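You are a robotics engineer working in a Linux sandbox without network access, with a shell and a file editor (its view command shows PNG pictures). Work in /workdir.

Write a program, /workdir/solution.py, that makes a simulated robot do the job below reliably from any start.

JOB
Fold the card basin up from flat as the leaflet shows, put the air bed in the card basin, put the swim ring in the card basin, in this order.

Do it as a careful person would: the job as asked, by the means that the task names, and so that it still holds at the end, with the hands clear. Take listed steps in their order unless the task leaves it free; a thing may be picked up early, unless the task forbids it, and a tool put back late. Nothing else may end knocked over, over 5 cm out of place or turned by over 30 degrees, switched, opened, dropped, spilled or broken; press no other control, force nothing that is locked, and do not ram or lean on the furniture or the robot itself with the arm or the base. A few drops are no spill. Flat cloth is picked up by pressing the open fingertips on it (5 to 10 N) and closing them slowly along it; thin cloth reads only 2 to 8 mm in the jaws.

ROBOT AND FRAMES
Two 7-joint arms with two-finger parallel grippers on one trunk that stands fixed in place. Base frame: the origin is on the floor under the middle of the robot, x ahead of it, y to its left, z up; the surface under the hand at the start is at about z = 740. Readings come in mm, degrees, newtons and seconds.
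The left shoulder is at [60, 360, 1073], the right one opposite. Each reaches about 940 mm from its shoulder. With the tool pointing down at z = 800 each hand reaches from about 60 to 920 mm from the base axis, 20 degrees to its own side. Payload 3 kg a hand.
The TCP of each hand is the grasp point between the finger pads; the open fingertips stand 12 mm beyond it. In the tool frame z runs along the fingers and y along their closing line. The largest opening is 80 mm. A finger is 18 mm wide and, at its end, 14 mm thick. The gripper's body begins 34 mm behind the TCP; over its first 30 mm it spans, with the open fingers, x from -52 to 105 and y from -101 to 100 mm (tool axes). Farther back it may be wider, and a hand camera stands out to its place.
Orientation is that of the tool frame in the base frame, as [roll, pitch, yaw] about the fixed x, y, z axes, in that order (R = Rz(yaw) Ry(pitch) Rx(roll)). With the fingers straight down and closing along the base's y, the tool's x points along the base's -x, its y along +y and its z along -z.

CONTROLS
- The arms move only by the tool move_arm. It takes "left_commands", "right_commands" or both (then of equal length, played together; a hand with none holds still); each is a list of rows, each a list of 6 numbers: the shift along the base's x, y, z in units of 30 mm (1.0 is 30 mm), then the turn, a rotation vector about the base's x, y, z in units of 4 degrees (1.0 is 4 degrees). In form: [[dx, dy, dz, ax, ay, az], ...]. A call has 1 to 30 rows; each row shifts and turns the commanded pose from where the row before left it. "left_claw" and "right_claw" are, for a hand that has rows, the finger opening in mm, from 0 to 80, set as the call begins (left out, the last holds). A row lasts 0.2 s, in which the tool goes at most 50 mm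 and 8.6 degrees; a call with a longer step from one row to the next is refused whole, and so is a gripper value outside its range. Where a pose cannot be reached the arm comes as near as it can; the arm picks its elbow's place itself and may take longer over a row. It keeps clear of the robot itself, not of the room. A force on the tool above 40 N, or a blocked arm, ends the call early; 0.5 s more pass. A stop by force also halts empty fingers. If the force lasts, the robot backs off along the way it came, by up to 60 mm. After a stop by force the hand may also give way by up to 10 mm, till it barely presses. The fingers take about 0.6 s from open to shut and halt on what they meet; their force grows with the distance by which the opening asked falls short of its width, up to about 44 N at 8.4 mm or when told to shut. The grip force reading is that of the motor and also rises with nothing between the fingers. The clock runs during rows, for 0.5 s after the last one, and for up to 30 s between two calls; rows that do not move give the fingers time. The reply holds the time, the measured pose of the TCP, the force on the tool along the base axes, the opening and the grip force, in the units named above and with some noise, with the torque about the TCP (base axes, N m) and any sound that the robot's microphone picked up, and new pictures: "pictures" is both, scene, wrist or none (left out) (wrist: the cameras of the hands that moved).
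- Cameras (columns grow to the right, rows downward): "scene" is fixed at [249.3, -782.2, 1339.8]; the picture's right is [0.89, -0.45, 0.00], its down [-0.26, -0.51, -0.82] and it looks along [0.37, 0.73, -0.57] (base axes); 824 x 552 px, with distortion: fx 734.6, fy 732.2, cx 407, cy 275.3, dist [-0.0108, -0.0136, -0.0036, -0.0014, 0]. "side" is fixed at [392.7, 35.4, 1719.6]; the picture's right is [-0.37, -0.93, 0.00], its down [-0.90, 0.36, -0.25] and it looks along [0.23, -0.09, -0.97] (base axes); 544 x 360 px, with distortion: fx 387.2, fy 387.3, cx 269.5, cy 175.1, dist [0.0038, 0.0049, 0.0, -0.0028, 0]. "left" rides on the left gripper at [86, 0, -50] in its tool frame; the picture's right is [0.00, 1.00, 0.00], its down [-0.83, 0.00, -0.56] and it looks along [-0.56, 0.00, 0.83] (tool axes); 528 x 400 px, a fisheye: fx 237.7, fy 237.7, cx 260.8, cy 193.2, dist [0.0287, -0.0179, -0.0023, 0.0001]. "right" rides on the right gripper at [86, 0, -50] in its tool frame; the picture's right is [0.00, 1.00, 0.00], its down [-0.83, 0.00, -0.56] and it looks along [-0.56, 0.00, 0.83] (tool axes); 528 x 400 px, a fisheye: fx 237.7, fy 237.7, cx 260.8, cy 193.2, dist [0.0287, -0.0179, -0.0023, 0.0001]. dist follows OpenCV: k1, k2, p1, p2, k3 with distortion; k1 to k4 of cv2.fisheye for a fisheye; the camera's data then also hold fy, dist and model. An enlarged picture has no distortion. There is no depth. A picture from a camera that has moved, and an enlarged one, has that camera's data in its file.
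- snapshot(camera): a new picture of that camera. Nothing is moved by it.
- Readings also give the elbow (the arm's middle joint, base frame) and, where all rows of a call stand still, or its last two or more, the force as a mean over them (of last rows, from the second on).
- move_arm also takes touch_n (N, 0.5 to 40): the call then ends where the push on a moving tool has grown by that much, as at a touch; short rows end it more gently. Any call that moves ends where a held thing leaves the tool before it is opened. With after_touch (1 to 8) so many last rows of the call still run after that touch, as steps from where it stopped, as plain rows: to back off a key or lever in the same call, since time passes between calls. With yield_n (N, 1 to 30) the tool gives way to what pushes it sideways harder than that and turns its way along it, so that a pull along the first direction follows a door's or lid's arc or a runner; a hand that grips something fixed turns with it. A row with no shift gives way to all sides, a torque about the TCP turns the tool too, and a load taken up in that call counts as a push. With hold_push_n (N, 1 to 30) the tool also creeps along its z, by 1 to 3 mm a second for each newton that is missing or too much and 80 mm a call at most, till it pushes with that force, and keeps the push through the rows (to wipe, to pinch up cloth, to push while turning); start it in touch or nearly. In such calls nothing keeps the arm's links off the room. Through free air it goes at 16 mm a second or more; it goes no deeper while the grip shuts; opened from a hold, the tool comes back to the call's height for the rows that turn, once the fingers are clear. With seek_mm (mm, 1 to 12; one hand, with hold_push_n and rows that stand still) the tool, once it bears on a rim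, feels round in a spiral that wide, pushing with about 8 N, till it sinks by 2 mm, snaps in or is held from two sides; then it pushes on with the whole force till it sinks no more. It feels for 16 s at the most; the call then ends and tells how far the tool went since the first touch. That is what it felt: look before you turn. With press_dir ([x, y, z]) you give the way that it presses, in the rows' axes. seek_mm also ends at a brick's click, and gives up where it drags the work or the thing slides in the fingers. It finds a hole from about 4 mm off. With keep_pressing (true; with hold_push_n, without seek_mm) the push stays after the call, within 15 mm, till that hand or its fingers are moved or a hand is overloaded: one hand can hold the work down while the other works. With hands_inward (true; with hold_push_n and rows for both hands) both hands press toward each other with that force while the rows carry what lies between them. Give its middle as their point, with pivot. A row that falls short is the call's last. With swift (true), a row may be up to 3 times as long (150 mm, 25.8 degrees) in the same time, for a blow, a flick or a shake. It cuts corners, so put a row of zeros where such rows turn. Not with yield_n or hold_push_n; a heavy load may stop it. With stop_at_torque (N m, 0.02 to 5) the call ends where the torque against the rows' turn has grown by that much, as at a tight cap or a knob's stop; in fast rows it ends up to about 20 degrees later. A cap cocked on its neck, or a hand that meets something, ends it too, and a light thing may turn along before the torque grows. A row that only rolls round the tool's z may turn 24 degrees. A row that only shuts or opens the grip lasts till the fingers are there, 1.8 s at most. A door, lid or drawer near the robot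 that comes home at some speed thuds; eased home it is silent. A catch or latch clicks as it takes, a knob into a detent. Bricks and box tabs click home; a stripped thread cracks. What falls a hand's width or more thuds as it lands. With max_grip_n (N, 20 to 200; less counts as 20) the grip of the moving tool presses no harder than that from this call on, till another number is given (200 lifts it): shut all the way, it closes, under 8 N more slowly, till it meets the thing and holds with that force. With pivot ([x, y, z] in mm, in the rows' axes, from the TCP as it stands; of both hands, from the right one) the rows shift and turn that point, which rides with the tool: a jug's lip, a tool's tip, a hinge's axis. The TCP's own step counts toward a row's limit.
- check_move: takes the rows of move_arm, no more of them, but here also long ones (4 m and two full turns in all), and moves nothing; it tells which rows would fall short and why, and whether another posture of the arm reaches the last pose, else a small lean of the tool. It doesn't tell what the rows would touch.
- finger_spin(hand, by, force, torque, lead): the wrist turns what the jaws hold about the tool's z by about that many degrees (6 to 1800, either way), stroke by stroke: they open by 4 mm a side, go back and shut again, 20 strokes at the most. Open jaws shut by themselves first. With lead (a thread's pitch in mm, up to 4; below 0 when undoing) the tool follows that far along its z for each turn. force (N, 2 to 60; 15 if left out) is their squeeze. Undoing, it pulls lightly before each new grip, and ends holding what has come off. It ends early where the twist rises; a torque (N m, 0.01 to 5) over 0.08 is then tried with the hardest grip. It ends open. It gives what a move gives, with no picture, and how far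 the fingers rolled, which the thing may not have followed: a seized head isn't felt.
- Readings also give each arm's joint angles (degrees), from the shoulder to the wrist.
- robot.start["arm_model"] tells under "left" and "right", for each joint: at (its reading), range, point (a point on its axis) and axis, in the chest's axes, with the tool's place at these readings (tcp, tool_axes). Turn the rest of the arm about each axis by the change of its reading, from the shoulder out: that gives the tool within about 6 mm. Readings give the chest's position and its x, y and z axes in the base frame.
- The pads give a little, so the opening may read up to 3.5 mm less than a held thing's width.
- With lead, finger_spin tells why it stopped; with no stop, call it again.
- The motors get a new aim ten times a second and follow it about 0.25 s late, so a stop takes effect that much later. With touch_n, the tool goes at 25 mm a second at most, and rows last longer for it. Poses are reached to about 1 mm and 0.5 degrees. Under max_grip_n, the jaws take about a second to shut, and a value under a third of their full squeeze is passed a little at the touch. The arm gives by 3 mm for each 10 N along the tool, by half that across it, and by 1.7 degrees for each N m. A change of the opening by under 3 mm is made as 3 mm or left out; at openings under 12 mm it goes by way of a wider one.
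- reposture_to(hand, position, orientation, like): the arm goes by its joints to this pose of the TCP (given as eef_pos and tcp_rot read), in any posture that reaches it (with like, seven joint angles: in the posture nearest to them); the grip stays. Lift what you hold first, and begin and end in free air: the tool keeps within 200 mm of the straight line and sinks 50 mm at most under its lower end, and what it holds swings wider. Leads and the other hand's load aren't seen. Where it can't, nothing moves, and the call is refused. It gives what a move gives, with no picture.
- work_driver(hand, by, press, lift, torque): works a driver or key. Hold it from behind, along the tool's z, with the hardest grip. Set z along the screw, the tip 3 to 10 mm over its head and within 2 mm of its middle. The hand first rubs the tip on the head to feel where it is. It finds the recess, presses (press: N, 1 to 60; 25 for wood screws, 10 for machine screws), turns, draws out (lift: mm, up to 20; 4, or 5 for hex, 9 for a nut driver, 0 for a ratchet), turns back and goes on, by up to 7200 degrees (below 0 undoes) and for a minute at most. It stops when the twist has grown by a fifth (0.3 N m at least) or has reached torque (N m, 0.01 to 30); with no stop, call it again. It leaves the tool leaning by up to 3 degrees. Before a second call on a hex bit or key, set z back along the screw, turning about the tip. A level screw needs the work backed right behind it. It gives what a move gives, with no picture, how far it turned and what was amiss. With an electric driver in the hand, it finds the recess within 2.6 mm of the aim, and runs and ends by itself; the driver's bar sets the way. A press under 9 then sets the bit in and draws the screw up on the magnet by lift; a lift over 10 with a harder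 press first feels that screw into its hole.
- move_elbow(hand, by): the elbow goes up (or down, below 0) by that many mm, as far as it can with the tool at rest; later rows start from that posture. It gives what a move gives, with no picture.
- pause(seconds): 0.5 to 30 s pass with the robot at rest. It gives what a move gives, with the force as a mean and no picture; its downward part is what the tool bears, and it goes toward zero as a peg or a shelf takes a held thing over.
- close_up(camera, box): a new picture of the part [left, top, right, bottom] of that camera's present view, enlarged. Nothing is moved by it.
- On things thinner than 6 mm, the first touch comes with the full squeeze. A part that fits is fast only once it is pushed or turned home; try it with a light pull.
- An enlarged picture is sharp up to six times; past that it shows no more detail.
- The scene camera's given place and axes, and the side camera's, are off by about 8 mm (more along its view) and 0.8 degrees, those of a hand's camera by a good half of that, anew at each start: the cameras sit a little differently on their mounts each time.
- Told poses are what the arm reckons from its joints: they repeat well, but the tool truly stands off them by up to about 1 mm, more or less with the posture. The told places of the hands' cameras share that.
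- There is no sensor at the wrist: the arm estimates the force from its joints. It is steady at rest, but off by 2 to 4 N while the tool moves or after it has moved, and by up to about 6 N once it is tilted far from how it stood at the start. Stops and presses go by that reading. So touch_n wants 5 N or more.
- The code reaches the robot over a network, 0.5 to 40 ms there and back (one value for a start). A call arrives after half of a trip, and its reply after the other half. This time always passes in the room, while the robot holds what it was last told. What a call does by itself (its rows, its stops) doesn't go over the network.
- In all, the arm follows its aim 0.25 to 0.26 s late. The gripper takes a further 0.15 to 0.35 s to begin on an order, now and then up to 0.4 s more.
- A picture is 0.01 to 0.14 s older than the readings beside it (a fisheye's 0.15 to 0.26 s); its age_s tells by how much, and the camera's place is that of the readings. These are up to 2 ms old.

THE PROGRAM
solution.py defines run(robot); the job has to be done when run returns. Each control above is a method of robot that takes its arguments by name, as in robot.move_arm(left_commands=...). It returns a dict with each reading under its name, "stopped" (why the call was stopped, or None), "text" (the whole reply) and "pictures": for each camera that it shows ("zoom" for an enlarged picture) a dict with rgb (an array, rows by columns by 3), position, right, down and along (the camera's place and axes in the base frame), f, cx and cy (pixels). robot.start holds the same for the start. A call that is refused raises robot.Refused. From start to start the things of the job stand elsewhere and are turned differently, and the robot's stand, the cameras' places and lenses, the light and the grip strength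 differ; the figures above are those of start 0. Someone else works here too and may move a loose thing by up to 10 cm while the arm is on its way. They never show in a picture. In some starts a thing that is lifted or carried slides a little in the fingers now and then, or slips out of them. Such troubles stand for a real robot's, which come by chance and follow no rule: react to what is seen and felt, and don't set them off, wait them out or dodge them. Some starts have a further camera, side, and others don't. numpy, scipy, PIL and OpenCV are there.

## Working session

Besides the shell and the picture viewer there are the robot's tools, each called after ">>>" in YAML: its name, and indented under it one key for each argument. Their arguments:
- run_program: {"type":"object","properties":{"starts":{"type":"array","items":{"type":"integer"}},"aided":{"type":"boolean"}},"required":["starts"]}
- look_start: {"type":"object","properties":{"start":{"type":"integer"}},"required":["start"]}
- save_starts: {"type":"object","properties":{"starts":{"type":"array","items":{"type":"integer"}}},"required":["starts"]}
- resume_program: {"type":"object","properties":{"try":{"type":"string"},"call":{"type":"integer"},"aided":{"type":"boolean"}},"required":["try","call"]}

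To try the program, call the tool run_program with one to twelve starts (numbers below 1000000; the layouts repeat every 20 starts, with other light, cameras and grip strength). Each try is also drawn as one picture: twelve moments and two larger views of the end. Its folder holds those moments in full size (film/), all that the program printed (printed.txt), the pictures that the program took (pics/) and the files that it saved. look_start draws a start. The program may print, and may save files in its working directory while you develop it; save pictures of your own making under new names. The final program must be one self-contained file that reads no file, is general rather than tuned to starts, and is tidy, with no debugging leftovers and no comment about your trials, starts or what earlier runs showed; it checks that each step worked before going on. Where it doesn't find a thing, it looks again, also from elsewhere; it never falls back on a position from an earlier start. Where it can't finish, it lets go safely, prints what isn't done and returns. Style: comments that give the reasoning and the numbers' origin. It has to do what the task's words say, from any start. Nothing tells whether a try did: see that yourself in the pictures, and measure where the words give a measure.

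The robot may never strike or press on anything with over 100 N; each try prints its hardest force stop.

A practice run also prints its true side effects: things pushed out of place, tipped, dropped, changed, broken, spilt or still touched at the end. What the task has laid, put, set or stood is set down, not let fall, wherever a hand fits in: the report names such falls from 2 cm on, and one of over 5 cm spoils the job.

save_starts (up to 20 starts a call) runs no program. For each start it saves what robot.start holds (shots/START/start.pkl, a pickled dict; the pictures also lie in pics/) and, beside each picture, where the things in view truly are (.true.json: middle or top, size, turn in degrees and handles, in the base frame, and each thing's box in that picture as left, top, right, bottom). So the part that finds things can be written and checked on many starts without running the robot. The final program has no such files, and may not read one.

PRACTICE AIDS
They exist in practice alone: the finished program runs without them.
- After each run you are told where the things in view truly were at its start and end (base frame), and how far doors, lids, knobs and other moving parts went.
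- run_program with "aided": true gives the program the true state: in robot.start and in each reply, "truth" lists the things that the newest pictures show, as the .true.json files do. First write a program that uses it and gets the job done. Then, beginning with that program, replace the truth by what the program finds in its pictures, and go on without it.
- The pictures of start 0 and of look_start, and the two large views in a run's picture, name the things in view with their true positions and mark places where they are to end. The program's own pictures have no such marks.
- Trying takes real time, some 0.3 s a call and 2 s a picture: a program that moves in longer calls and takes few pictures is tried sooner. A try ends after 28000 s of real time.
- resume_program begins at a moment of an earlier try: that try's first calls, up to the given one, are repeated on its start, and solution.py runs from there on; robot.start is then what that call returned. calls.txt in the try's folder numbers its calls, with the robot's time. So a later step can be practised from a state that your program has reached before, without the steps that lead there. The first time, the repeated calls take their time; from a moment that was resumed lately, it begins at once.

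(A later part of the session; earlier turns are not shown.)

View /workdir/tmp/sheet0.png

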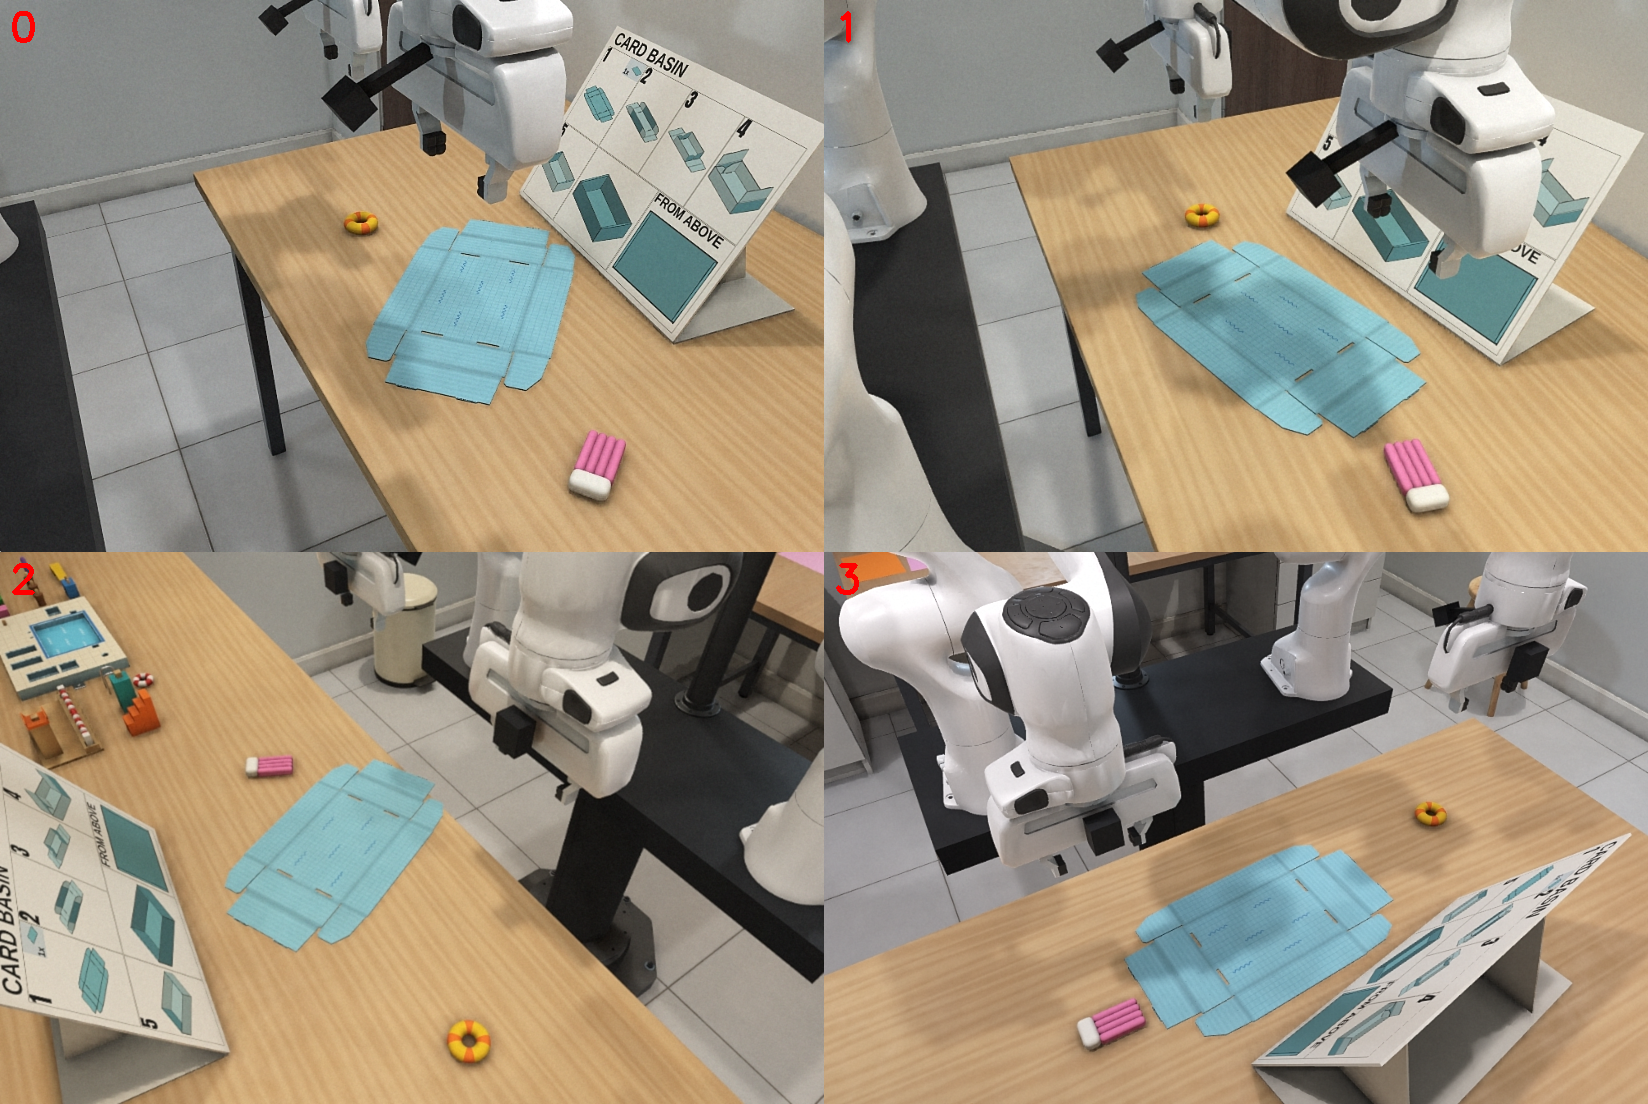

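View /workdir/tmp/sheet1.png

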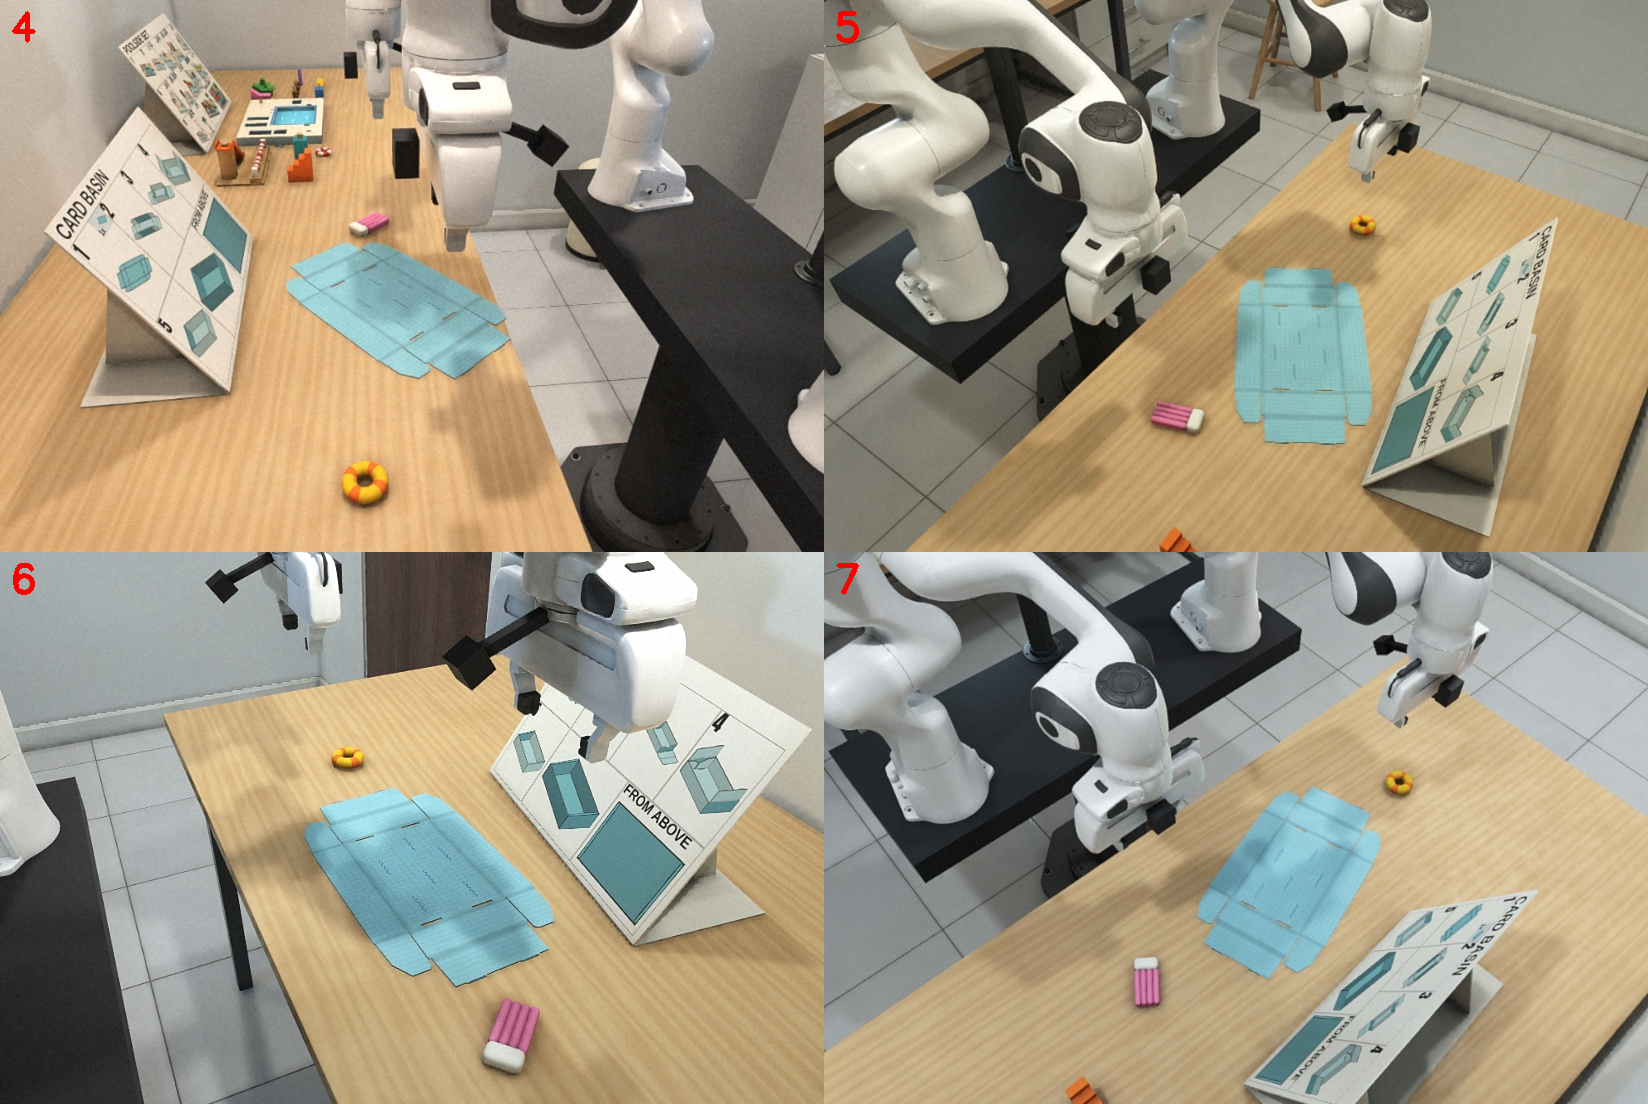

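View /workdir/tmp/sheet2.png

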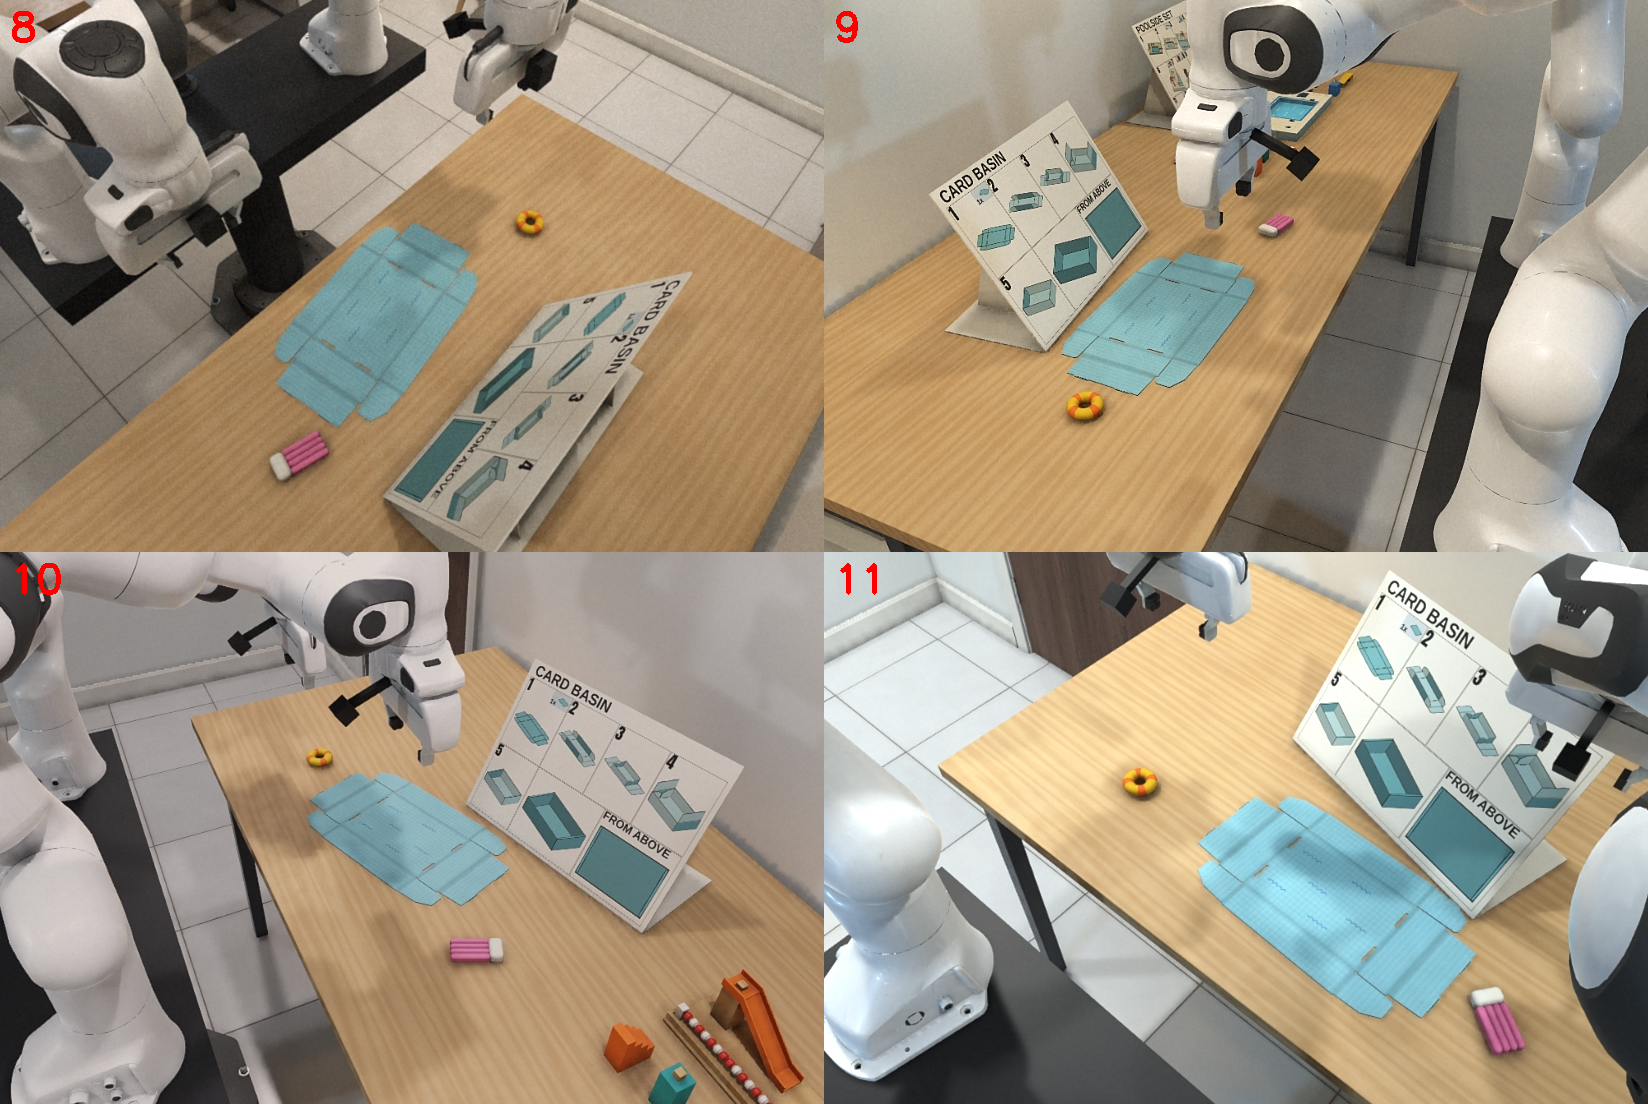

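```bash
cd /workdir; cat > solution.py <<'E'
import numpy as np, cv2
from scipy.spatial.transform import Rotation as Rot
def run(robot):
    print(robot.start.keys())
    print([m for m in dir(robot) if not m.startswith('_')])
    for t in robot.start['truth']: print(t)
    r=robot.move_arm(right_commands=[[-0.3,-0.6,0.3,0,0,0]]*12, right_claw=80, pictures='both')
    print(r['text']); print(r.keys())
    r=robot.close_up(camera='scene',box=[460,10,810,380])
    print(r['text'])
    r=robot.close_up(camera='scene',box=[360,230,670,480])
    r=robot.close_up(camera='scene',box=[270,0,440,110])
    r=robot.close_up(camera='left',box=[60,240,460,380])
E
```

```text
(no output)
```

>>> run_program:
  starts: [11]
  aided: true

```text
start 11: the program ran to its end; ended at 3 s after 5 calls; force stops 0; side effects: none; picture: runs/002_start11/film.png
truly, at the start (base frame, mm): card basin middle [484.0, 42.0, 741.0], turned -94.0 degrees; air bed middle [462.0, -224.0, 749.0], turned -39.0 degrees; card basin top [488.0, 42.0, 742.0], turned -94.0 degrees; swim ring middle [461.0, 389.0, 749.0], turned -113.0 degrees; card basin right back ear middle [566.0, -92.0, 741.0], turned to 0.0 degrees (shut 90.0, open 0.0); card basin leaflet middle [730.0, 42.0, 873.0], turned -107.0 degrees; card basin right inner wall middle [473.0, -133.0, 741.0], turned to 0.0 degrees (shut 90.0, open 0.0); card basin right wall top middle [474.0, -108.0, 741.0], turned to 0.0 degrees (shut 90.0, open 0.0); card basin right outer wall middle [476.0, -82.0, 741.0], turned to 0.0 degrees (shut 90.0, open 0.0); card basin left inner wall middle [496.0, 218.0, 741.0], turned to 0.0 degrees (shut 90.0, open 0.0); card basin left wall top middle [494.0, 192.0, 741.0],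 turned to 0.0 degrees (shut 90.0, open 0.0); card basin back wall middle [576.0, 36.0, 741.0], turned to -0.0 degrees (shut 90.0, open 0.0); card basin left outer wall middle [493.0, 167.0, 741.0], turned to 0.0 degrees (shut 90.0, open 0.0); card basin left back ear middle [583.0, 165.0, 741.0], turned to 0.0 degrees (shut 90.0, open 0.0); card basin left front ear middle [403.0, 177.0, 741.0], turned to 0.0 degrees (shut 90.0, open 0.0); card basin right front ear middle [385.0, -80.0, 741.0], turned to 0.0 degrees (shut 90.0, open 0.0)
truly, at the end (base frame, mm): card basin middle [484.0, 42.0, 741.0], turned -94.0 degrees; air bed middle [462.0, -224.0, 749.0], turned -39.0 degrees; card basin top [488.0, 42.0, 742.0], turned -94.0 degrees; swim ring middle [461.0, 389.0, 749.0], turned -113.0 degrees; card basin left inner wall middle [496.0, 218.0, 741.0], turned to 0.0 degrees (shut 90.0, open 0.0); card basin left wall top middle [494.0, 192.0, 741.0], turned to 0.0 degrees (shut 90.0, open 0.0); card basin left outer wall middle [493.0, 167.0, 741.0], turned to 0.0 degrees (shut 90.0, open 0.0); card basin left back ear middle [583.0, 165.0, 741.0], turned to 0.0 degrees (shut 90.0, open 0.0); card basin left front ear middle [403.0, 177.0, 741.0], turned to 0.0 degrees (shut 90.0, open 0.0); tower staircase middle [625.0, -450.0, 775.0], turned -90.0 degrees; slide tower middle [625.0, -530.0, 781.0], turned -90.0 degrees; card basin leaflet middle [730.0, 42.0, 873.0], turned -107.0 degrees; card basin back wall middle [576.0, 36.0, 741.0], turned to -0.0 degrees (shut 90.0, open 0.0); card basin front wall middle [393.0, 49.0, 741.0], turned to 0.0 degrees (shut 90.0, open 0.0)
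truly, parts that move: card basin right back ear turns from 90 (shut) to 0 (open) degrees: 0 at the start, 0 to 0 on the way, 0 at the end; card basin right inner wall turns from 90 (shut) to 0 (open) degrees: 0 at the start, 0 to 0 on the way, 0 at the end; card basin right wall top turns from 90 (shut) to 0 (open) degrees: 0 at the start, 0 to 0 on the way, 0 at the end; card basin right outer wall turns from 90 (shut) to 0 (open) degrees: 0 at the start, 0 to 0 on the way, 0 at the end; card basin left inner wall turns from 90 (shut) to 0 (open) degrees: 0 at the start, 0 to 0 on the way, 0 at the end; card basin left wall top turns from 90 (shut) to 0 (open) degrees: 0 at the start, 0 to 0 on the way, 0 at the end; card basin back wall turns from 90 (shut) to 0 (open) degrees: -0 at the start, -0 to -0 on the way, -0 at the end; card basin left outer wall turns from 90 (shut) to 0 (open) degrees: 0 at the start, 0 to 0 on the way, 0 at the end
shut_open': [90.0, 0.0]}
{'name': 'card basin left wall top', 'centre': [494.0, 192.0, 741.0], 'moves': 'turns', 'axis': [1.0, -0.07, 0.0], 'pivot': [494.0, 190.0, 741.0], 'now': 0.0, 'shut_open': [90.0, 0.0]}
{'name': 'card basin back wall', 'centre': [576.0, 36.0, 741.0], 'moves': 'turns', 'axis': [-0.07, -1.0, 0.0], 'pivot': [553.0, 38.0, 741.0], 'now': -0.0, 'shut_open': [90.0, 0.0]}
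{'name': 'card basin left outer wall', 'centre': [493.0, 167.0, 741.0], 'moves': 'turns', 'axis': [1.0, -0.07, 0.0], 'pivot': [491.0, 143.0, 741.0], 'now': 0.0, 'shut_open': [90.0, 0.0]}
{'name': 'card basin left back ear', 'centre': [583.0, 165.0, 741.0], 'handles': [[581.0, 191.0, 741.0]], 'moves': 'turns', 'axis': [1.0, -0.07, 0.0], 'pivot': [583.0, 134.0, 741.0], 'now': 0.0, 'shut_open': [90.0, 0.0]}
{'name': 'card basin left front ear', 'centre': [403.0, 177.0, 741.0], 'handles': [[408.0, 203.0, 741.0]], 'moves': 'turns', 'axis': [1.0, -0.07, 0.0], 'pivot': [399.0, 147.0, 741.0], 'now': 0.0, 'shut_open': [90.0, 0.0]}
{'name': 'card basin right front ear', 'centre': [385.0, -80.0, 741.0], 'handles': [[388.0, -106.0, 741.0]], 'moves': 'turns', 'axis': [-1.0, 0.07, 0.0], 'pivot': [386.0, -50.0, 741.0], 'now': 0.0, 'shut_open': [90.0, 0.0]}
t: 3.0
left_eef_pos: [504.3, 326.9, 1061.0]
left_tcp_rot: [180.0, 0.0, 180.0]
left_contact_force: [0.4, -0.5, -0.7]
left_torque: [0.07, 0.03, 0.03]
left_gripper_width: 80.1
left_grip_force: 0.0
left_joint angles: [-0.4, -16.9, 4.5, 138.5, 1.6, 58.4, 3.0]
left_elbow: [47.0, 353.2, 1398.9]
right_eef_pos: [514.4, -366.9, 1143.1]
right_tcp_rot: [179.9, 0.0, -180.0]
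right_contact_force: [-0.8, -0.7, -0.4]
right_torque: [0.01, -0.18, -0.04]
right_gripper_width: 80.1
right_grip_force: 0.0
right_joint angles: [5.5, -18.9, -5.7, 128.0, -1.9, 70.8, 0.7]
right_elbow: [36.0, -370.1, 1399.0]
right joints allow a turn about the tool's z of: [120.0, -220.0]
chest position: [0.4, 0.1, 1072.9]
chest axes: [[1.0, -0.0001, -0.0002], [0.0001, 1.0, -0.0001], [0.0002, 0.0001, 1.0]]
dict_keys(['stopped', 'text', 't', 'left_eef_pos', 'left_tcp_rot', 'left_contact_force', 'left_torque', 'left_gripper_width', 'left_grip_force', 'left_joint angles', 'left_elbow', 'right_eef_pos', 'right_tcp_rot', 'right_contact_force', 'right_torque', 'right_gripper_width', 'right_grip_force', 'right_joint angles', 'right_elbow', "right joints allow a turn about the tool's z of", 'chest position', 'chest axes', 'truth', 'pictures'])
1.47 times; it has an f, cx and cy of its own
```

```bash
cd /workdir; ls -R runs/002_start11 | head -50; head -c 1200 runs/002_start11/printed.txt; cat runs/002_start11/calls.txt; python3 -c "
import cv2,glob
for f in sorted(glob.glob('runs/002_start11/pics/*.png')): print(f,cv2.imread(f).shape)"
```

```text
runs/002_start11:
calls.txt
film
film.png
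pics
printed.txt
solution.py

runs/002_start11/film:
00_0s.png
01_0s.png
02_0s.png
03_3s.png
04_3s.png
05_3s.png
06_3s.png
07_3s.png
08_3s.png
09_3s.png
10_3s.png
11_3s.png

runs/002_start11/pics:
000_left.json
000_left.png
000_right.json
000_right.png
000_scene.json
000_scene.png
000_side.json
000_side.png
001_right.json
001_right.png
001_scene.json
001_scene.png
002_zoom.json
002_zoom.png
003_zoom.json
003_zoom.png
004_zoom.json
004_zoom.png
005_zoom.json
005_zoom.png
dict_keys(['stopped', 'text', 't', 'left_eef_pos', 'left_tcp_rot', 'left_contact_force', 'left_torque', 'left_gripper_width', 'left_grip_force', 'left_joint angles', 'left_elbow', 'right_eef_pos', 'right_tcp_rot', 'right_contact_force', 'right_torque', 'right_gripper_width', 'right_grip_force', 'right_joint angles', 'right_elbow', 'chest position', 'chest axes', 'truth', 'pictures', 'arm_model'])
['Refused', 'start']
{'name': 'card basin', 'centre': [484.0, 42.0, 741.0], 'size': [201.0, 137.0, 2.0], 'yaw': -94.0, 'tilt': 0, 'foot_top_z': [740.0, 742.0]}
{'name': 'air bed', 'centre': [462.0, -224.0, 749.0], 'size': [40.0, 82.0, 18.0], 'yaw': -39.0, 'tilt': 0, 'foot_top_z': [740.0, 758.0]}
{'name': 'card basin', 'top': [488.0, 42.0, 742.0], 'size': [162.0, 111.0], 'yaw': -94.0}
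{'name': 'swim ring', 'centre': [461.0, 389.0, 749.0], 'size': [54.0, 54.0, 18.0], 'yaw': -113.0, 'tilt': 0, 'foot_top_z': [740.0, 758.0]}
{'name': 'card basin right back ear', 'centre': [566.0, -92.0, 741.0], 'handles': [[560.0, -118.0, 741.0]], 'moves': 'turns', 'axis': [-1.0, 0.07, 0.0], 'pivot': [570.0, -62.0, 741.0], 'now': 0.0, 'shut_open': [90.0, 0.0]}
{'name': 'card basin leaflet', 'centre': [730.0, 421 3.0 s move_arm
2 3.0 s close_up
3 3.0 s close_up
4 3.1 s close_up
5 3.1 s close_up
runs/002_start11/pics/000_left.png (400, 528, 3)
runs/002_start11/pics/000_right.png (400, 528, 3)
runs/002_start11/pics/000_scene.png (552, 824, 3)
runs/002_start11/pics/000_side.png (360, 544, 3)
runs/002_start11/pics/001_right.png (400, 528, 3)
runs/002_start11/pics/001_scene.png (552, 824, 3)
runs/002_start11/pics/002_zoom.png (549, 824, 3)
runs/002_start11/pics/003_zoom.png (549, 824, 3)
runs/002_start11/pics/004_zoom.png (549, 824, 3)
runs/002_start11/pics/005_zoom.png (528, 528, 3)
```

View /workdir/runs/002_start11/pics/002_zoom.png

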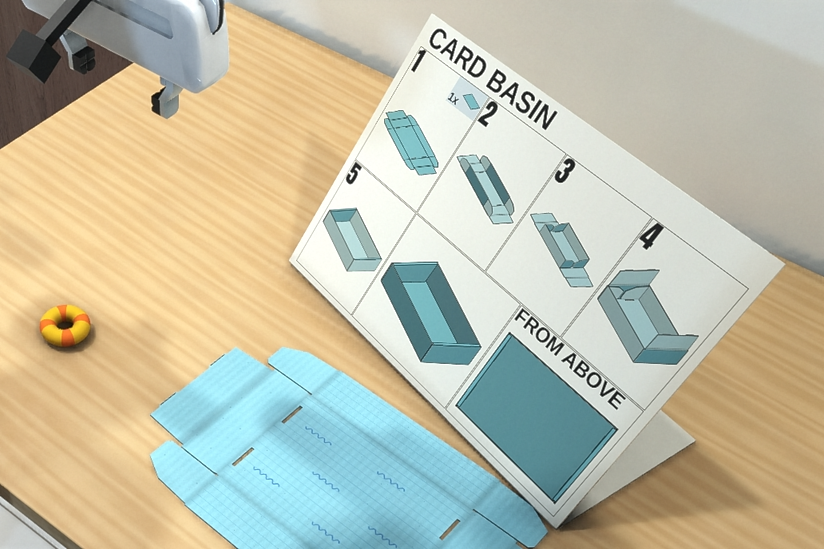

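View /workdir/runs/002_start11/pics/003_zoom.png

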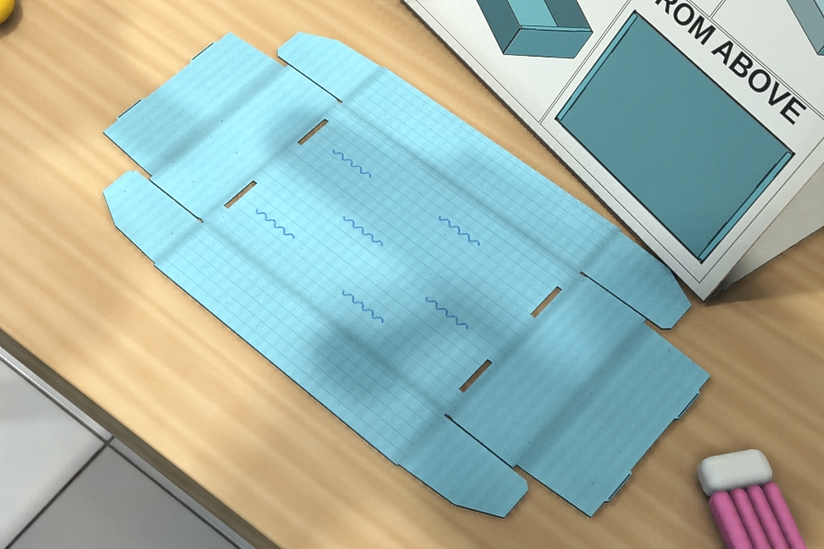

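View /workdir/runs/002_start11/pics/004_zoom.png

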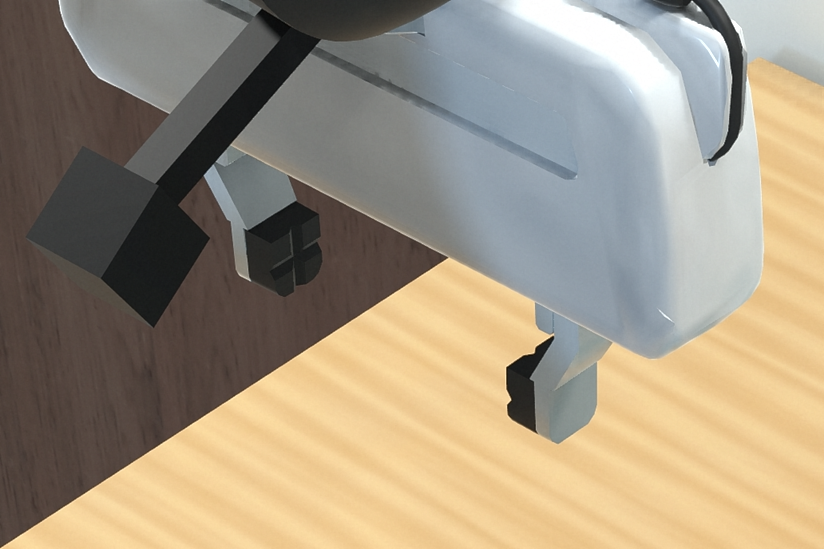

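```bash
cd /workdir; mkdir -p dev; cat > dev/lib.py <<'E'
import numpy as np, cv2, time
from scipy.spatial.transform import Rotation as Rot
np.set_printoptions(precision=1, suppress=True, linewidth=200)
A=np.array
def rot(axis,deg):
    a=A(axis,float); return Rot.from_rotvec(a/np.linalg.norm(a)*np.radians(deg)).as_matrix()
DOWN=np.diag([-1.,1,-1])
Z=A([0,0,1.])
def down(yaw): return rot(Z,yaw)@DOWN
class Bot:
    def __init__(s,robot):
        s.r=robot; s.last=robot.start; s.cmd={}; s.parts={}
        for h in('left','right'): s.sync(h)
        s.note(robot.start)
    def pose(s,h):
        return A(s.last[h+'_eef_pos'],float), Rot.from_euler('xyz',s.last[h+'_tcp_rot'],degrees=True).as_matrix()
    def sync(s,h): s.cmd[h]=s.pose(h)
    def note(s,r):
        for t in r.get('truth') or []:
            if 'top' in t: continue
            s.parts[t['name']]=dict(t,t=r.get('t'))
    def rows(s,h,way,step=20,turn=6):
        p,R=s.cmd[h]; out=[]
        for w in way:
            q,Q=A(w[0],float),(R if w[1] is None else w[1])
            rv=Rot.from_matrix(Q@R.T).as_rotvec(degrees=True)
            n=w[2] if len(w)>2 else max(1,int(np.ceil(max(np.linalg.norm(q-p)/step,np.linalg.norm(rv)/turn))))
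            out+= [list((q-p)/n/30)+list(rv/n/4)]*n
            p,R=q,Q
        return [[float(v) for v in r] for r in out],(p,R)
    def move(s,step=20,turn=6,say='',claw=None,resync=True,**kw):
        rows={};end={}
        for h in('left','right'):
            if h in kw: rows[h],end[h]=s.rows(h,kw.pop(h),step,turn)
        n=max(len(v) for v in rows.values())
        for h in rows: rows[h]+= [[0.]*6]*(n-len(rows[h]))
        for i in range(0,n,30):
            a={h+'_commands':rows[h][i:i+30] for h in rows}
            if claw is not None and i==0:
                for h in rows:
                    c=claw.get(h) if isinstance(claw,dict) else claw
                    if c is not None: a[h+'_claw']=float(c)
            k=dict(kw)
            if i+30<n: k.pop('pictures',None)
            s.last=r=s.r.move_arm(**a,**k); s.note(r)
            if r['stopped']: break
        for h in rows:
            s.cmd[h]=end[h]
            if (r['stopped'] and resync) or 'hold_push_n' in kw or 'yield_n' in kw: s.sync(h)
        extra=[l for l in r['text'].split('\n') if not l.startswith(('left_','right_','t:','chest','left joints','right joints'))]
        print(f"[{r['t']:.1f}] {say}", *[f"{h[0]}: p{A(r[h+'_eef_pos'])} err{A(r[h+'_eef_pos'])-end[h][0]} F{A(r[h+'_contact_force'])} w{r[h+'_gripper_width']}" for h in rows], '|'.join(extra)[:300])
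        return r
    def look(s,cam='side',say=''):
        r=s.r.snapshot(camera=cam); s.note(r)
        s.angles(r,say)
        return r
    def angles(s,r,say=''):
        o=[]
        for t in sorted(r['truth'],key=lambda t:t['name']):
            if 'now' in t: o.append(''.join(w[0] for w in t['name'].split()[2:])+f"={t['now']:.0f}")
            elif t['name']=='card basin' and 'centre' in t: o.append(f"{t['centre']} yaw {t['yaw']} tilt {t['tilt']}")
        print('    ',say,' '.join(o))
    def card(s):
        t=s.parts['card basin']; c=A(t['centre'],float); yaw=(t['yaw']-90+90)%180-90
        return c,yaw
E
cat > solution.py <<'E'
import sys; sys.path.insert(0,'/workdir/dev')
from lib import *
def run(robot):
    b=Bot(robot); c,yaw=b.card(); print(c,yaw)
    Q=rot(Z,yaw)
    def P(x,y,z): return A([c[0],c[1],740.])+Q@A([x,y,z],float)
    # left holds at left end of floor
    b.move(left=[(P(0,80,40),down(yaw+90))],right=[(P(-40,-260,40),down(yaw))],claw={'left':40,'right':0},step=30,say='above')
    b.move(left=[(P(0,80,5),None)],touch_n=6,step=3,say='touch card')
    b.move(left=[(b.cmd['left'][0],None,5)],hold_push_n=10,keep_pressing=True,say='hold')
    b.move(right=[(P(-40,-260,5),None)],touch_n=6,step=3,say='touch table')
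    b.move(right=[(b.cmd['right'][0],None,3)],say='still')
    for i in range(4):
        b.move(right=[(b.cmd['right'][0]+A([0,0,0.7]),None,1),(b.cmd['right'][0]+A([0,0,0.7]),None,3)],say='up')
    r=b.look('scene')
    print(r['text'])
E
```

```text
(no output)
```

>>> run_program:
  starts: [6]
  aided: true

```text
start 6: the program ran to its end; ended at 17 s after 10 calls; force stops 0; side effects: card pool is still touched; picture: runs/003_start6/film.png
truly, at the start (base frame, mm): card basin middle [556.0, 53.0, 741.0], turned 92.0 degrees; air bed middle [515.0, -232.0, 749.0], turned 132.0 degrees; card basin top [552.0, 53.0, 742.0], turned 92.0 degrees; swim ring middle [576.0, 360.0, 749.0], turned -67.0 degrees; card basin right back ear middle [461.0, 179.0, 741.0], turned to 0.0 degrees (shut 90.0, open 0.0); card basin right inner wall middle [550.0, 229.0, 741.0], turned to 0.0 degrees (shut 90.0, open 0.0); card basin right wall top middle [551.0, 204.0, 741.0], turned to 0.0 degrees (shut 90.0, open 0.0); card basin right outer wall middle [552.0, 178.0, 741.0], turned to 0.0 degrees (shut 90.0, open 0.0); card basin left inner wall middle [562.0, -122.0, 741.0], turned to 0.0 degrees (shut 90.0, open 0.0); card basin right front ear middle [642.0, 185.0, 741.0], turned to 0.0 degrees (shut 90.0, open 0.0); card basin left wall top middle [561.0, -97.0, 741.0], turned to 0.0 degrees (shut 90.0, open 0.0); card basin left outer wall middle [560.0, -71.0, 741.0], turned to 0.0 degrees (shut 90.0, open 0.0); card basin back wall middle [464.0, 50.0, 741.0], turned to -0.0 degrees (shut 90.0, open 0.0); card basin left front ear middle [651.0, -72.0, 741.0], turned to 0.0 degrees (shut 90.0, open 0.0); card basin left back ear middle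 [469.0, -78.0, 741.0], turned to 0.0 degrees (shut 90.0, open 0.0); card basin front wall middle [648.0, 56.0, 741.0], turned to 0.0 degrees (shut 90.0, open 0.0)
truly, at the end (base frame, mm): card basin middle [556.0, 53.0, 741.0], turned 92.0 degrees; air bed middle [569.0, -282.0, 749.0], turned 111.0 degrees; card basin top [552.0, 53.0, 742.0], turned 92.0 degrees; swim ring middle [576.0, 360.0, 749.0], turned -67.0 degrees; card basin right outer wall middle [552.0, 178.0, 741.0], turned to 0.0 degrees (shut 90.0, open 0.0); card basin right wall top middle [551.0, 204.0, 741.0], turned to -0.0 degrees (shut 90.0, open 0.0); card basin left inner wall middle [562.0, -122.0, 741.0], turned to -0.0 degrees (shut 90.0, open 0.0); card basin right inner wall middle [550.0, 229.0, 741.0], turned to -0.0 degrees (shut 90.0, open 0.0); card basin right front ear middle [643.0, 185.0, 741.0], turned to 0.0 degrees (shut 90.0, open 0.0); card basin right back ear middle [461.0, 179.0, 741.0], turned to 0.0 degrees (shut 90.0, open 0.0); card basin left wall top middle [561.0, -97.0, 741.0], turned to -0.0 degrees (shut 90.0, open 0.0); card basin front wall middle [648.0, 56.0, 741.0], turned to 0.0 degrees (shut 90.0, open 0.0); card basin back wall middle [464.0, 50.0, 741.0], turned to 0.0 degrees (shut 90.0, open 0.0); card basin left back ear middle [470.0, -78.0, 741.0], turned to 0.0 degrees (shut 90.0, open 0.0); card basin left outer wall middle [560.0, -71.0, 741.0], turned to 0.0 degrees (shut 90.0, open 0.0); card basin left front ear middle [651.0, -72.0, 741.0], turned to 0.0 degrees (shut 90.0, open 0.0)
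truly, parts that move: card basin right back ear turns from 90 (shut) to 0 (open) degrees: 0 at the start, 0 to 0 on the way, 0 at the end; card basin right inner wall turns from 90 (shut) to 0 (open) degrees: 0 at the start, 0 to 0 on the way, -0 at the end; card basin right wall top turns from 90 (shut) to 0 (open) degrees: 0 at the start, 0 to 0 on the way, -0 at the end; card basin right outer wall turns from 90 (shut) to 0 (open) degrees: 0 at the start, 0 to 0 on the way, 0 at the end; card basin left inner wall turns from 90 (shut) to 0 (open) degrees: 0 at the start, 0 to 0 on the way, -0 at the end; card basin right front ear turns from 90 (shut) to 0 (open) degrees: 0 at the start, 0 to 0 on the way, 0 at the end; card basin left wall top turns from 90 (shut) to 0 (open) degrees: 0 at the start, 0 to 0 on the way, -0 at the end; card basin left outer wall turns from 90 (shut) to 0 (open) degrees: 0 at the start, 0 to 0 on the way, 0 at the end
[556.  53. 741.] 2.0
[3.8] above l: p[553.6 133.3 779.7] err[ 0.4  0.3 -0.3] F[ 0.2 -0.5 -0.6] w40.0 r: p[ 525.  -208.9  780.3] err[-0.1 -0.7  0.3] F[ 0.6 -0.6  0.8] w0.0 
[6.4] touch card l: p[553.8 133.3 754.7] err[0.6 0.3 9.7] F[ 0.3 -1.5  1.4] w40.0 stopped in row 11 (left hand): the force on the tool changed by as much as was asked; the commanded pose now lies on the row's line, as far along as the tool got
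[7.9] hold l: p[554.2 133.3 754.5] err[ 0.4  0.  -0.2] F[-2.2 -0.5 10.5] w39.9 
[10.8] touch table r: p[ 525.3 -208.9  752.2] err[ 0.2 -0.7  7.2] F[ 0.9 -0.1  0.7] w0.0 stopped in row 12 (right hand): the force on the tool changed by as much as was asked; the commanded pose now lies on the row's line, as far along as the tool got
[12.0] still r: p[ 525.4 -208.9  752.3] err[0.1 0.  0.1] F[ 0.9 -0.1  0.8] w0.0 
[13.3] up r: p[ 525.4 -208.9  752.3] err[ 0.1  0.  -0.6] F[ 0.9 -0.1  0.7] w0.0 
[14.6] up r: p[ 525.1 -209.   753.5] err[-0.2 -0.1 -0.1] F[ 0.4 -0.5  0.2] w0.0 
[15.9] up r: p[ 524.9 -209.1  754.6] err[-0.4 -0.2  0.3] F[ 0.7 -1.7 -1.2] w0.0 
[17.2] up r: p[ 524.9 -209.1  754.6] err[-0.4 -0.2 -0.4] F[ 0.7 -1.7 -1.1] w0.0 
      [556.0, 53.0, 741.0] yaw 92.0 tilt 0 bw=0 fw=0 lbe=0 lfe=0 liw=-0 low=0 lwt=-0 rbe=0 rfe=0 riw=-0 row=0 rwt=-0
taken
```

```bash
cd /workdir; cat > solution.py <<'E'
import sys; sys.path.insert(0,'/workdir/dev')
from lib import *
def run(robot):
    b=Bot(robot); c,yaw=b.card(); print(c,yaw)
    Q=rot(Z,yaw)
    def P(x,y,z): return A([c[0],c[1],740.])+Q@A([x,y,z],float)
    b.move(left=[(P(0,85,40),down(yaw-90))],right=[(P(-137,-70,60),down(yaw+90))],claw={'left':80,'right':0},step=30,say='above')
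    b.move(left=[(P(0,85,5),None)],touch_n=6,step=3,say='touch card')
    b.move(left=[(b.cmd['left'][0],None,5)],hold_push_n=12,keep_pressing=True,say='hold')
    b.move(right=[(P(-137,-70,20),None)],say='lower')
    b.move(right=[(P(-137,-70,5),None)],touch_n=6,step=3,say='touch table')
    for x in (-133,-131,-130,-129,-128,-127):
        b.move(right=[(P(x,-70,12.5),None,1),(P(x,-70,12.5),None,2)],say=f'in {x}')
    b.look('scene')
    for x,z in ((-126,17),(-124,22),(-120,27)):
        b.move(right=[(P(x,-70,z),None,3),(P(x,-70,z),None,2)],say=f'up {x} {z}')
        b.look('scene')
    for x,z in ((-110,35),(-100,40),(-83,40)):
        b.move(right=[(P(x,-70,z),None,4),(P(x,-70,z),None,2)],say=f'up {x} {z}')
        b.look('scene')
    b.move(right=[(P(-137,-70,40),None)],step=10,say='back')
    b.look('scene')
    robot.pause(seconds=10)
    b.look('scene')
E
```

```text
(no output)
```

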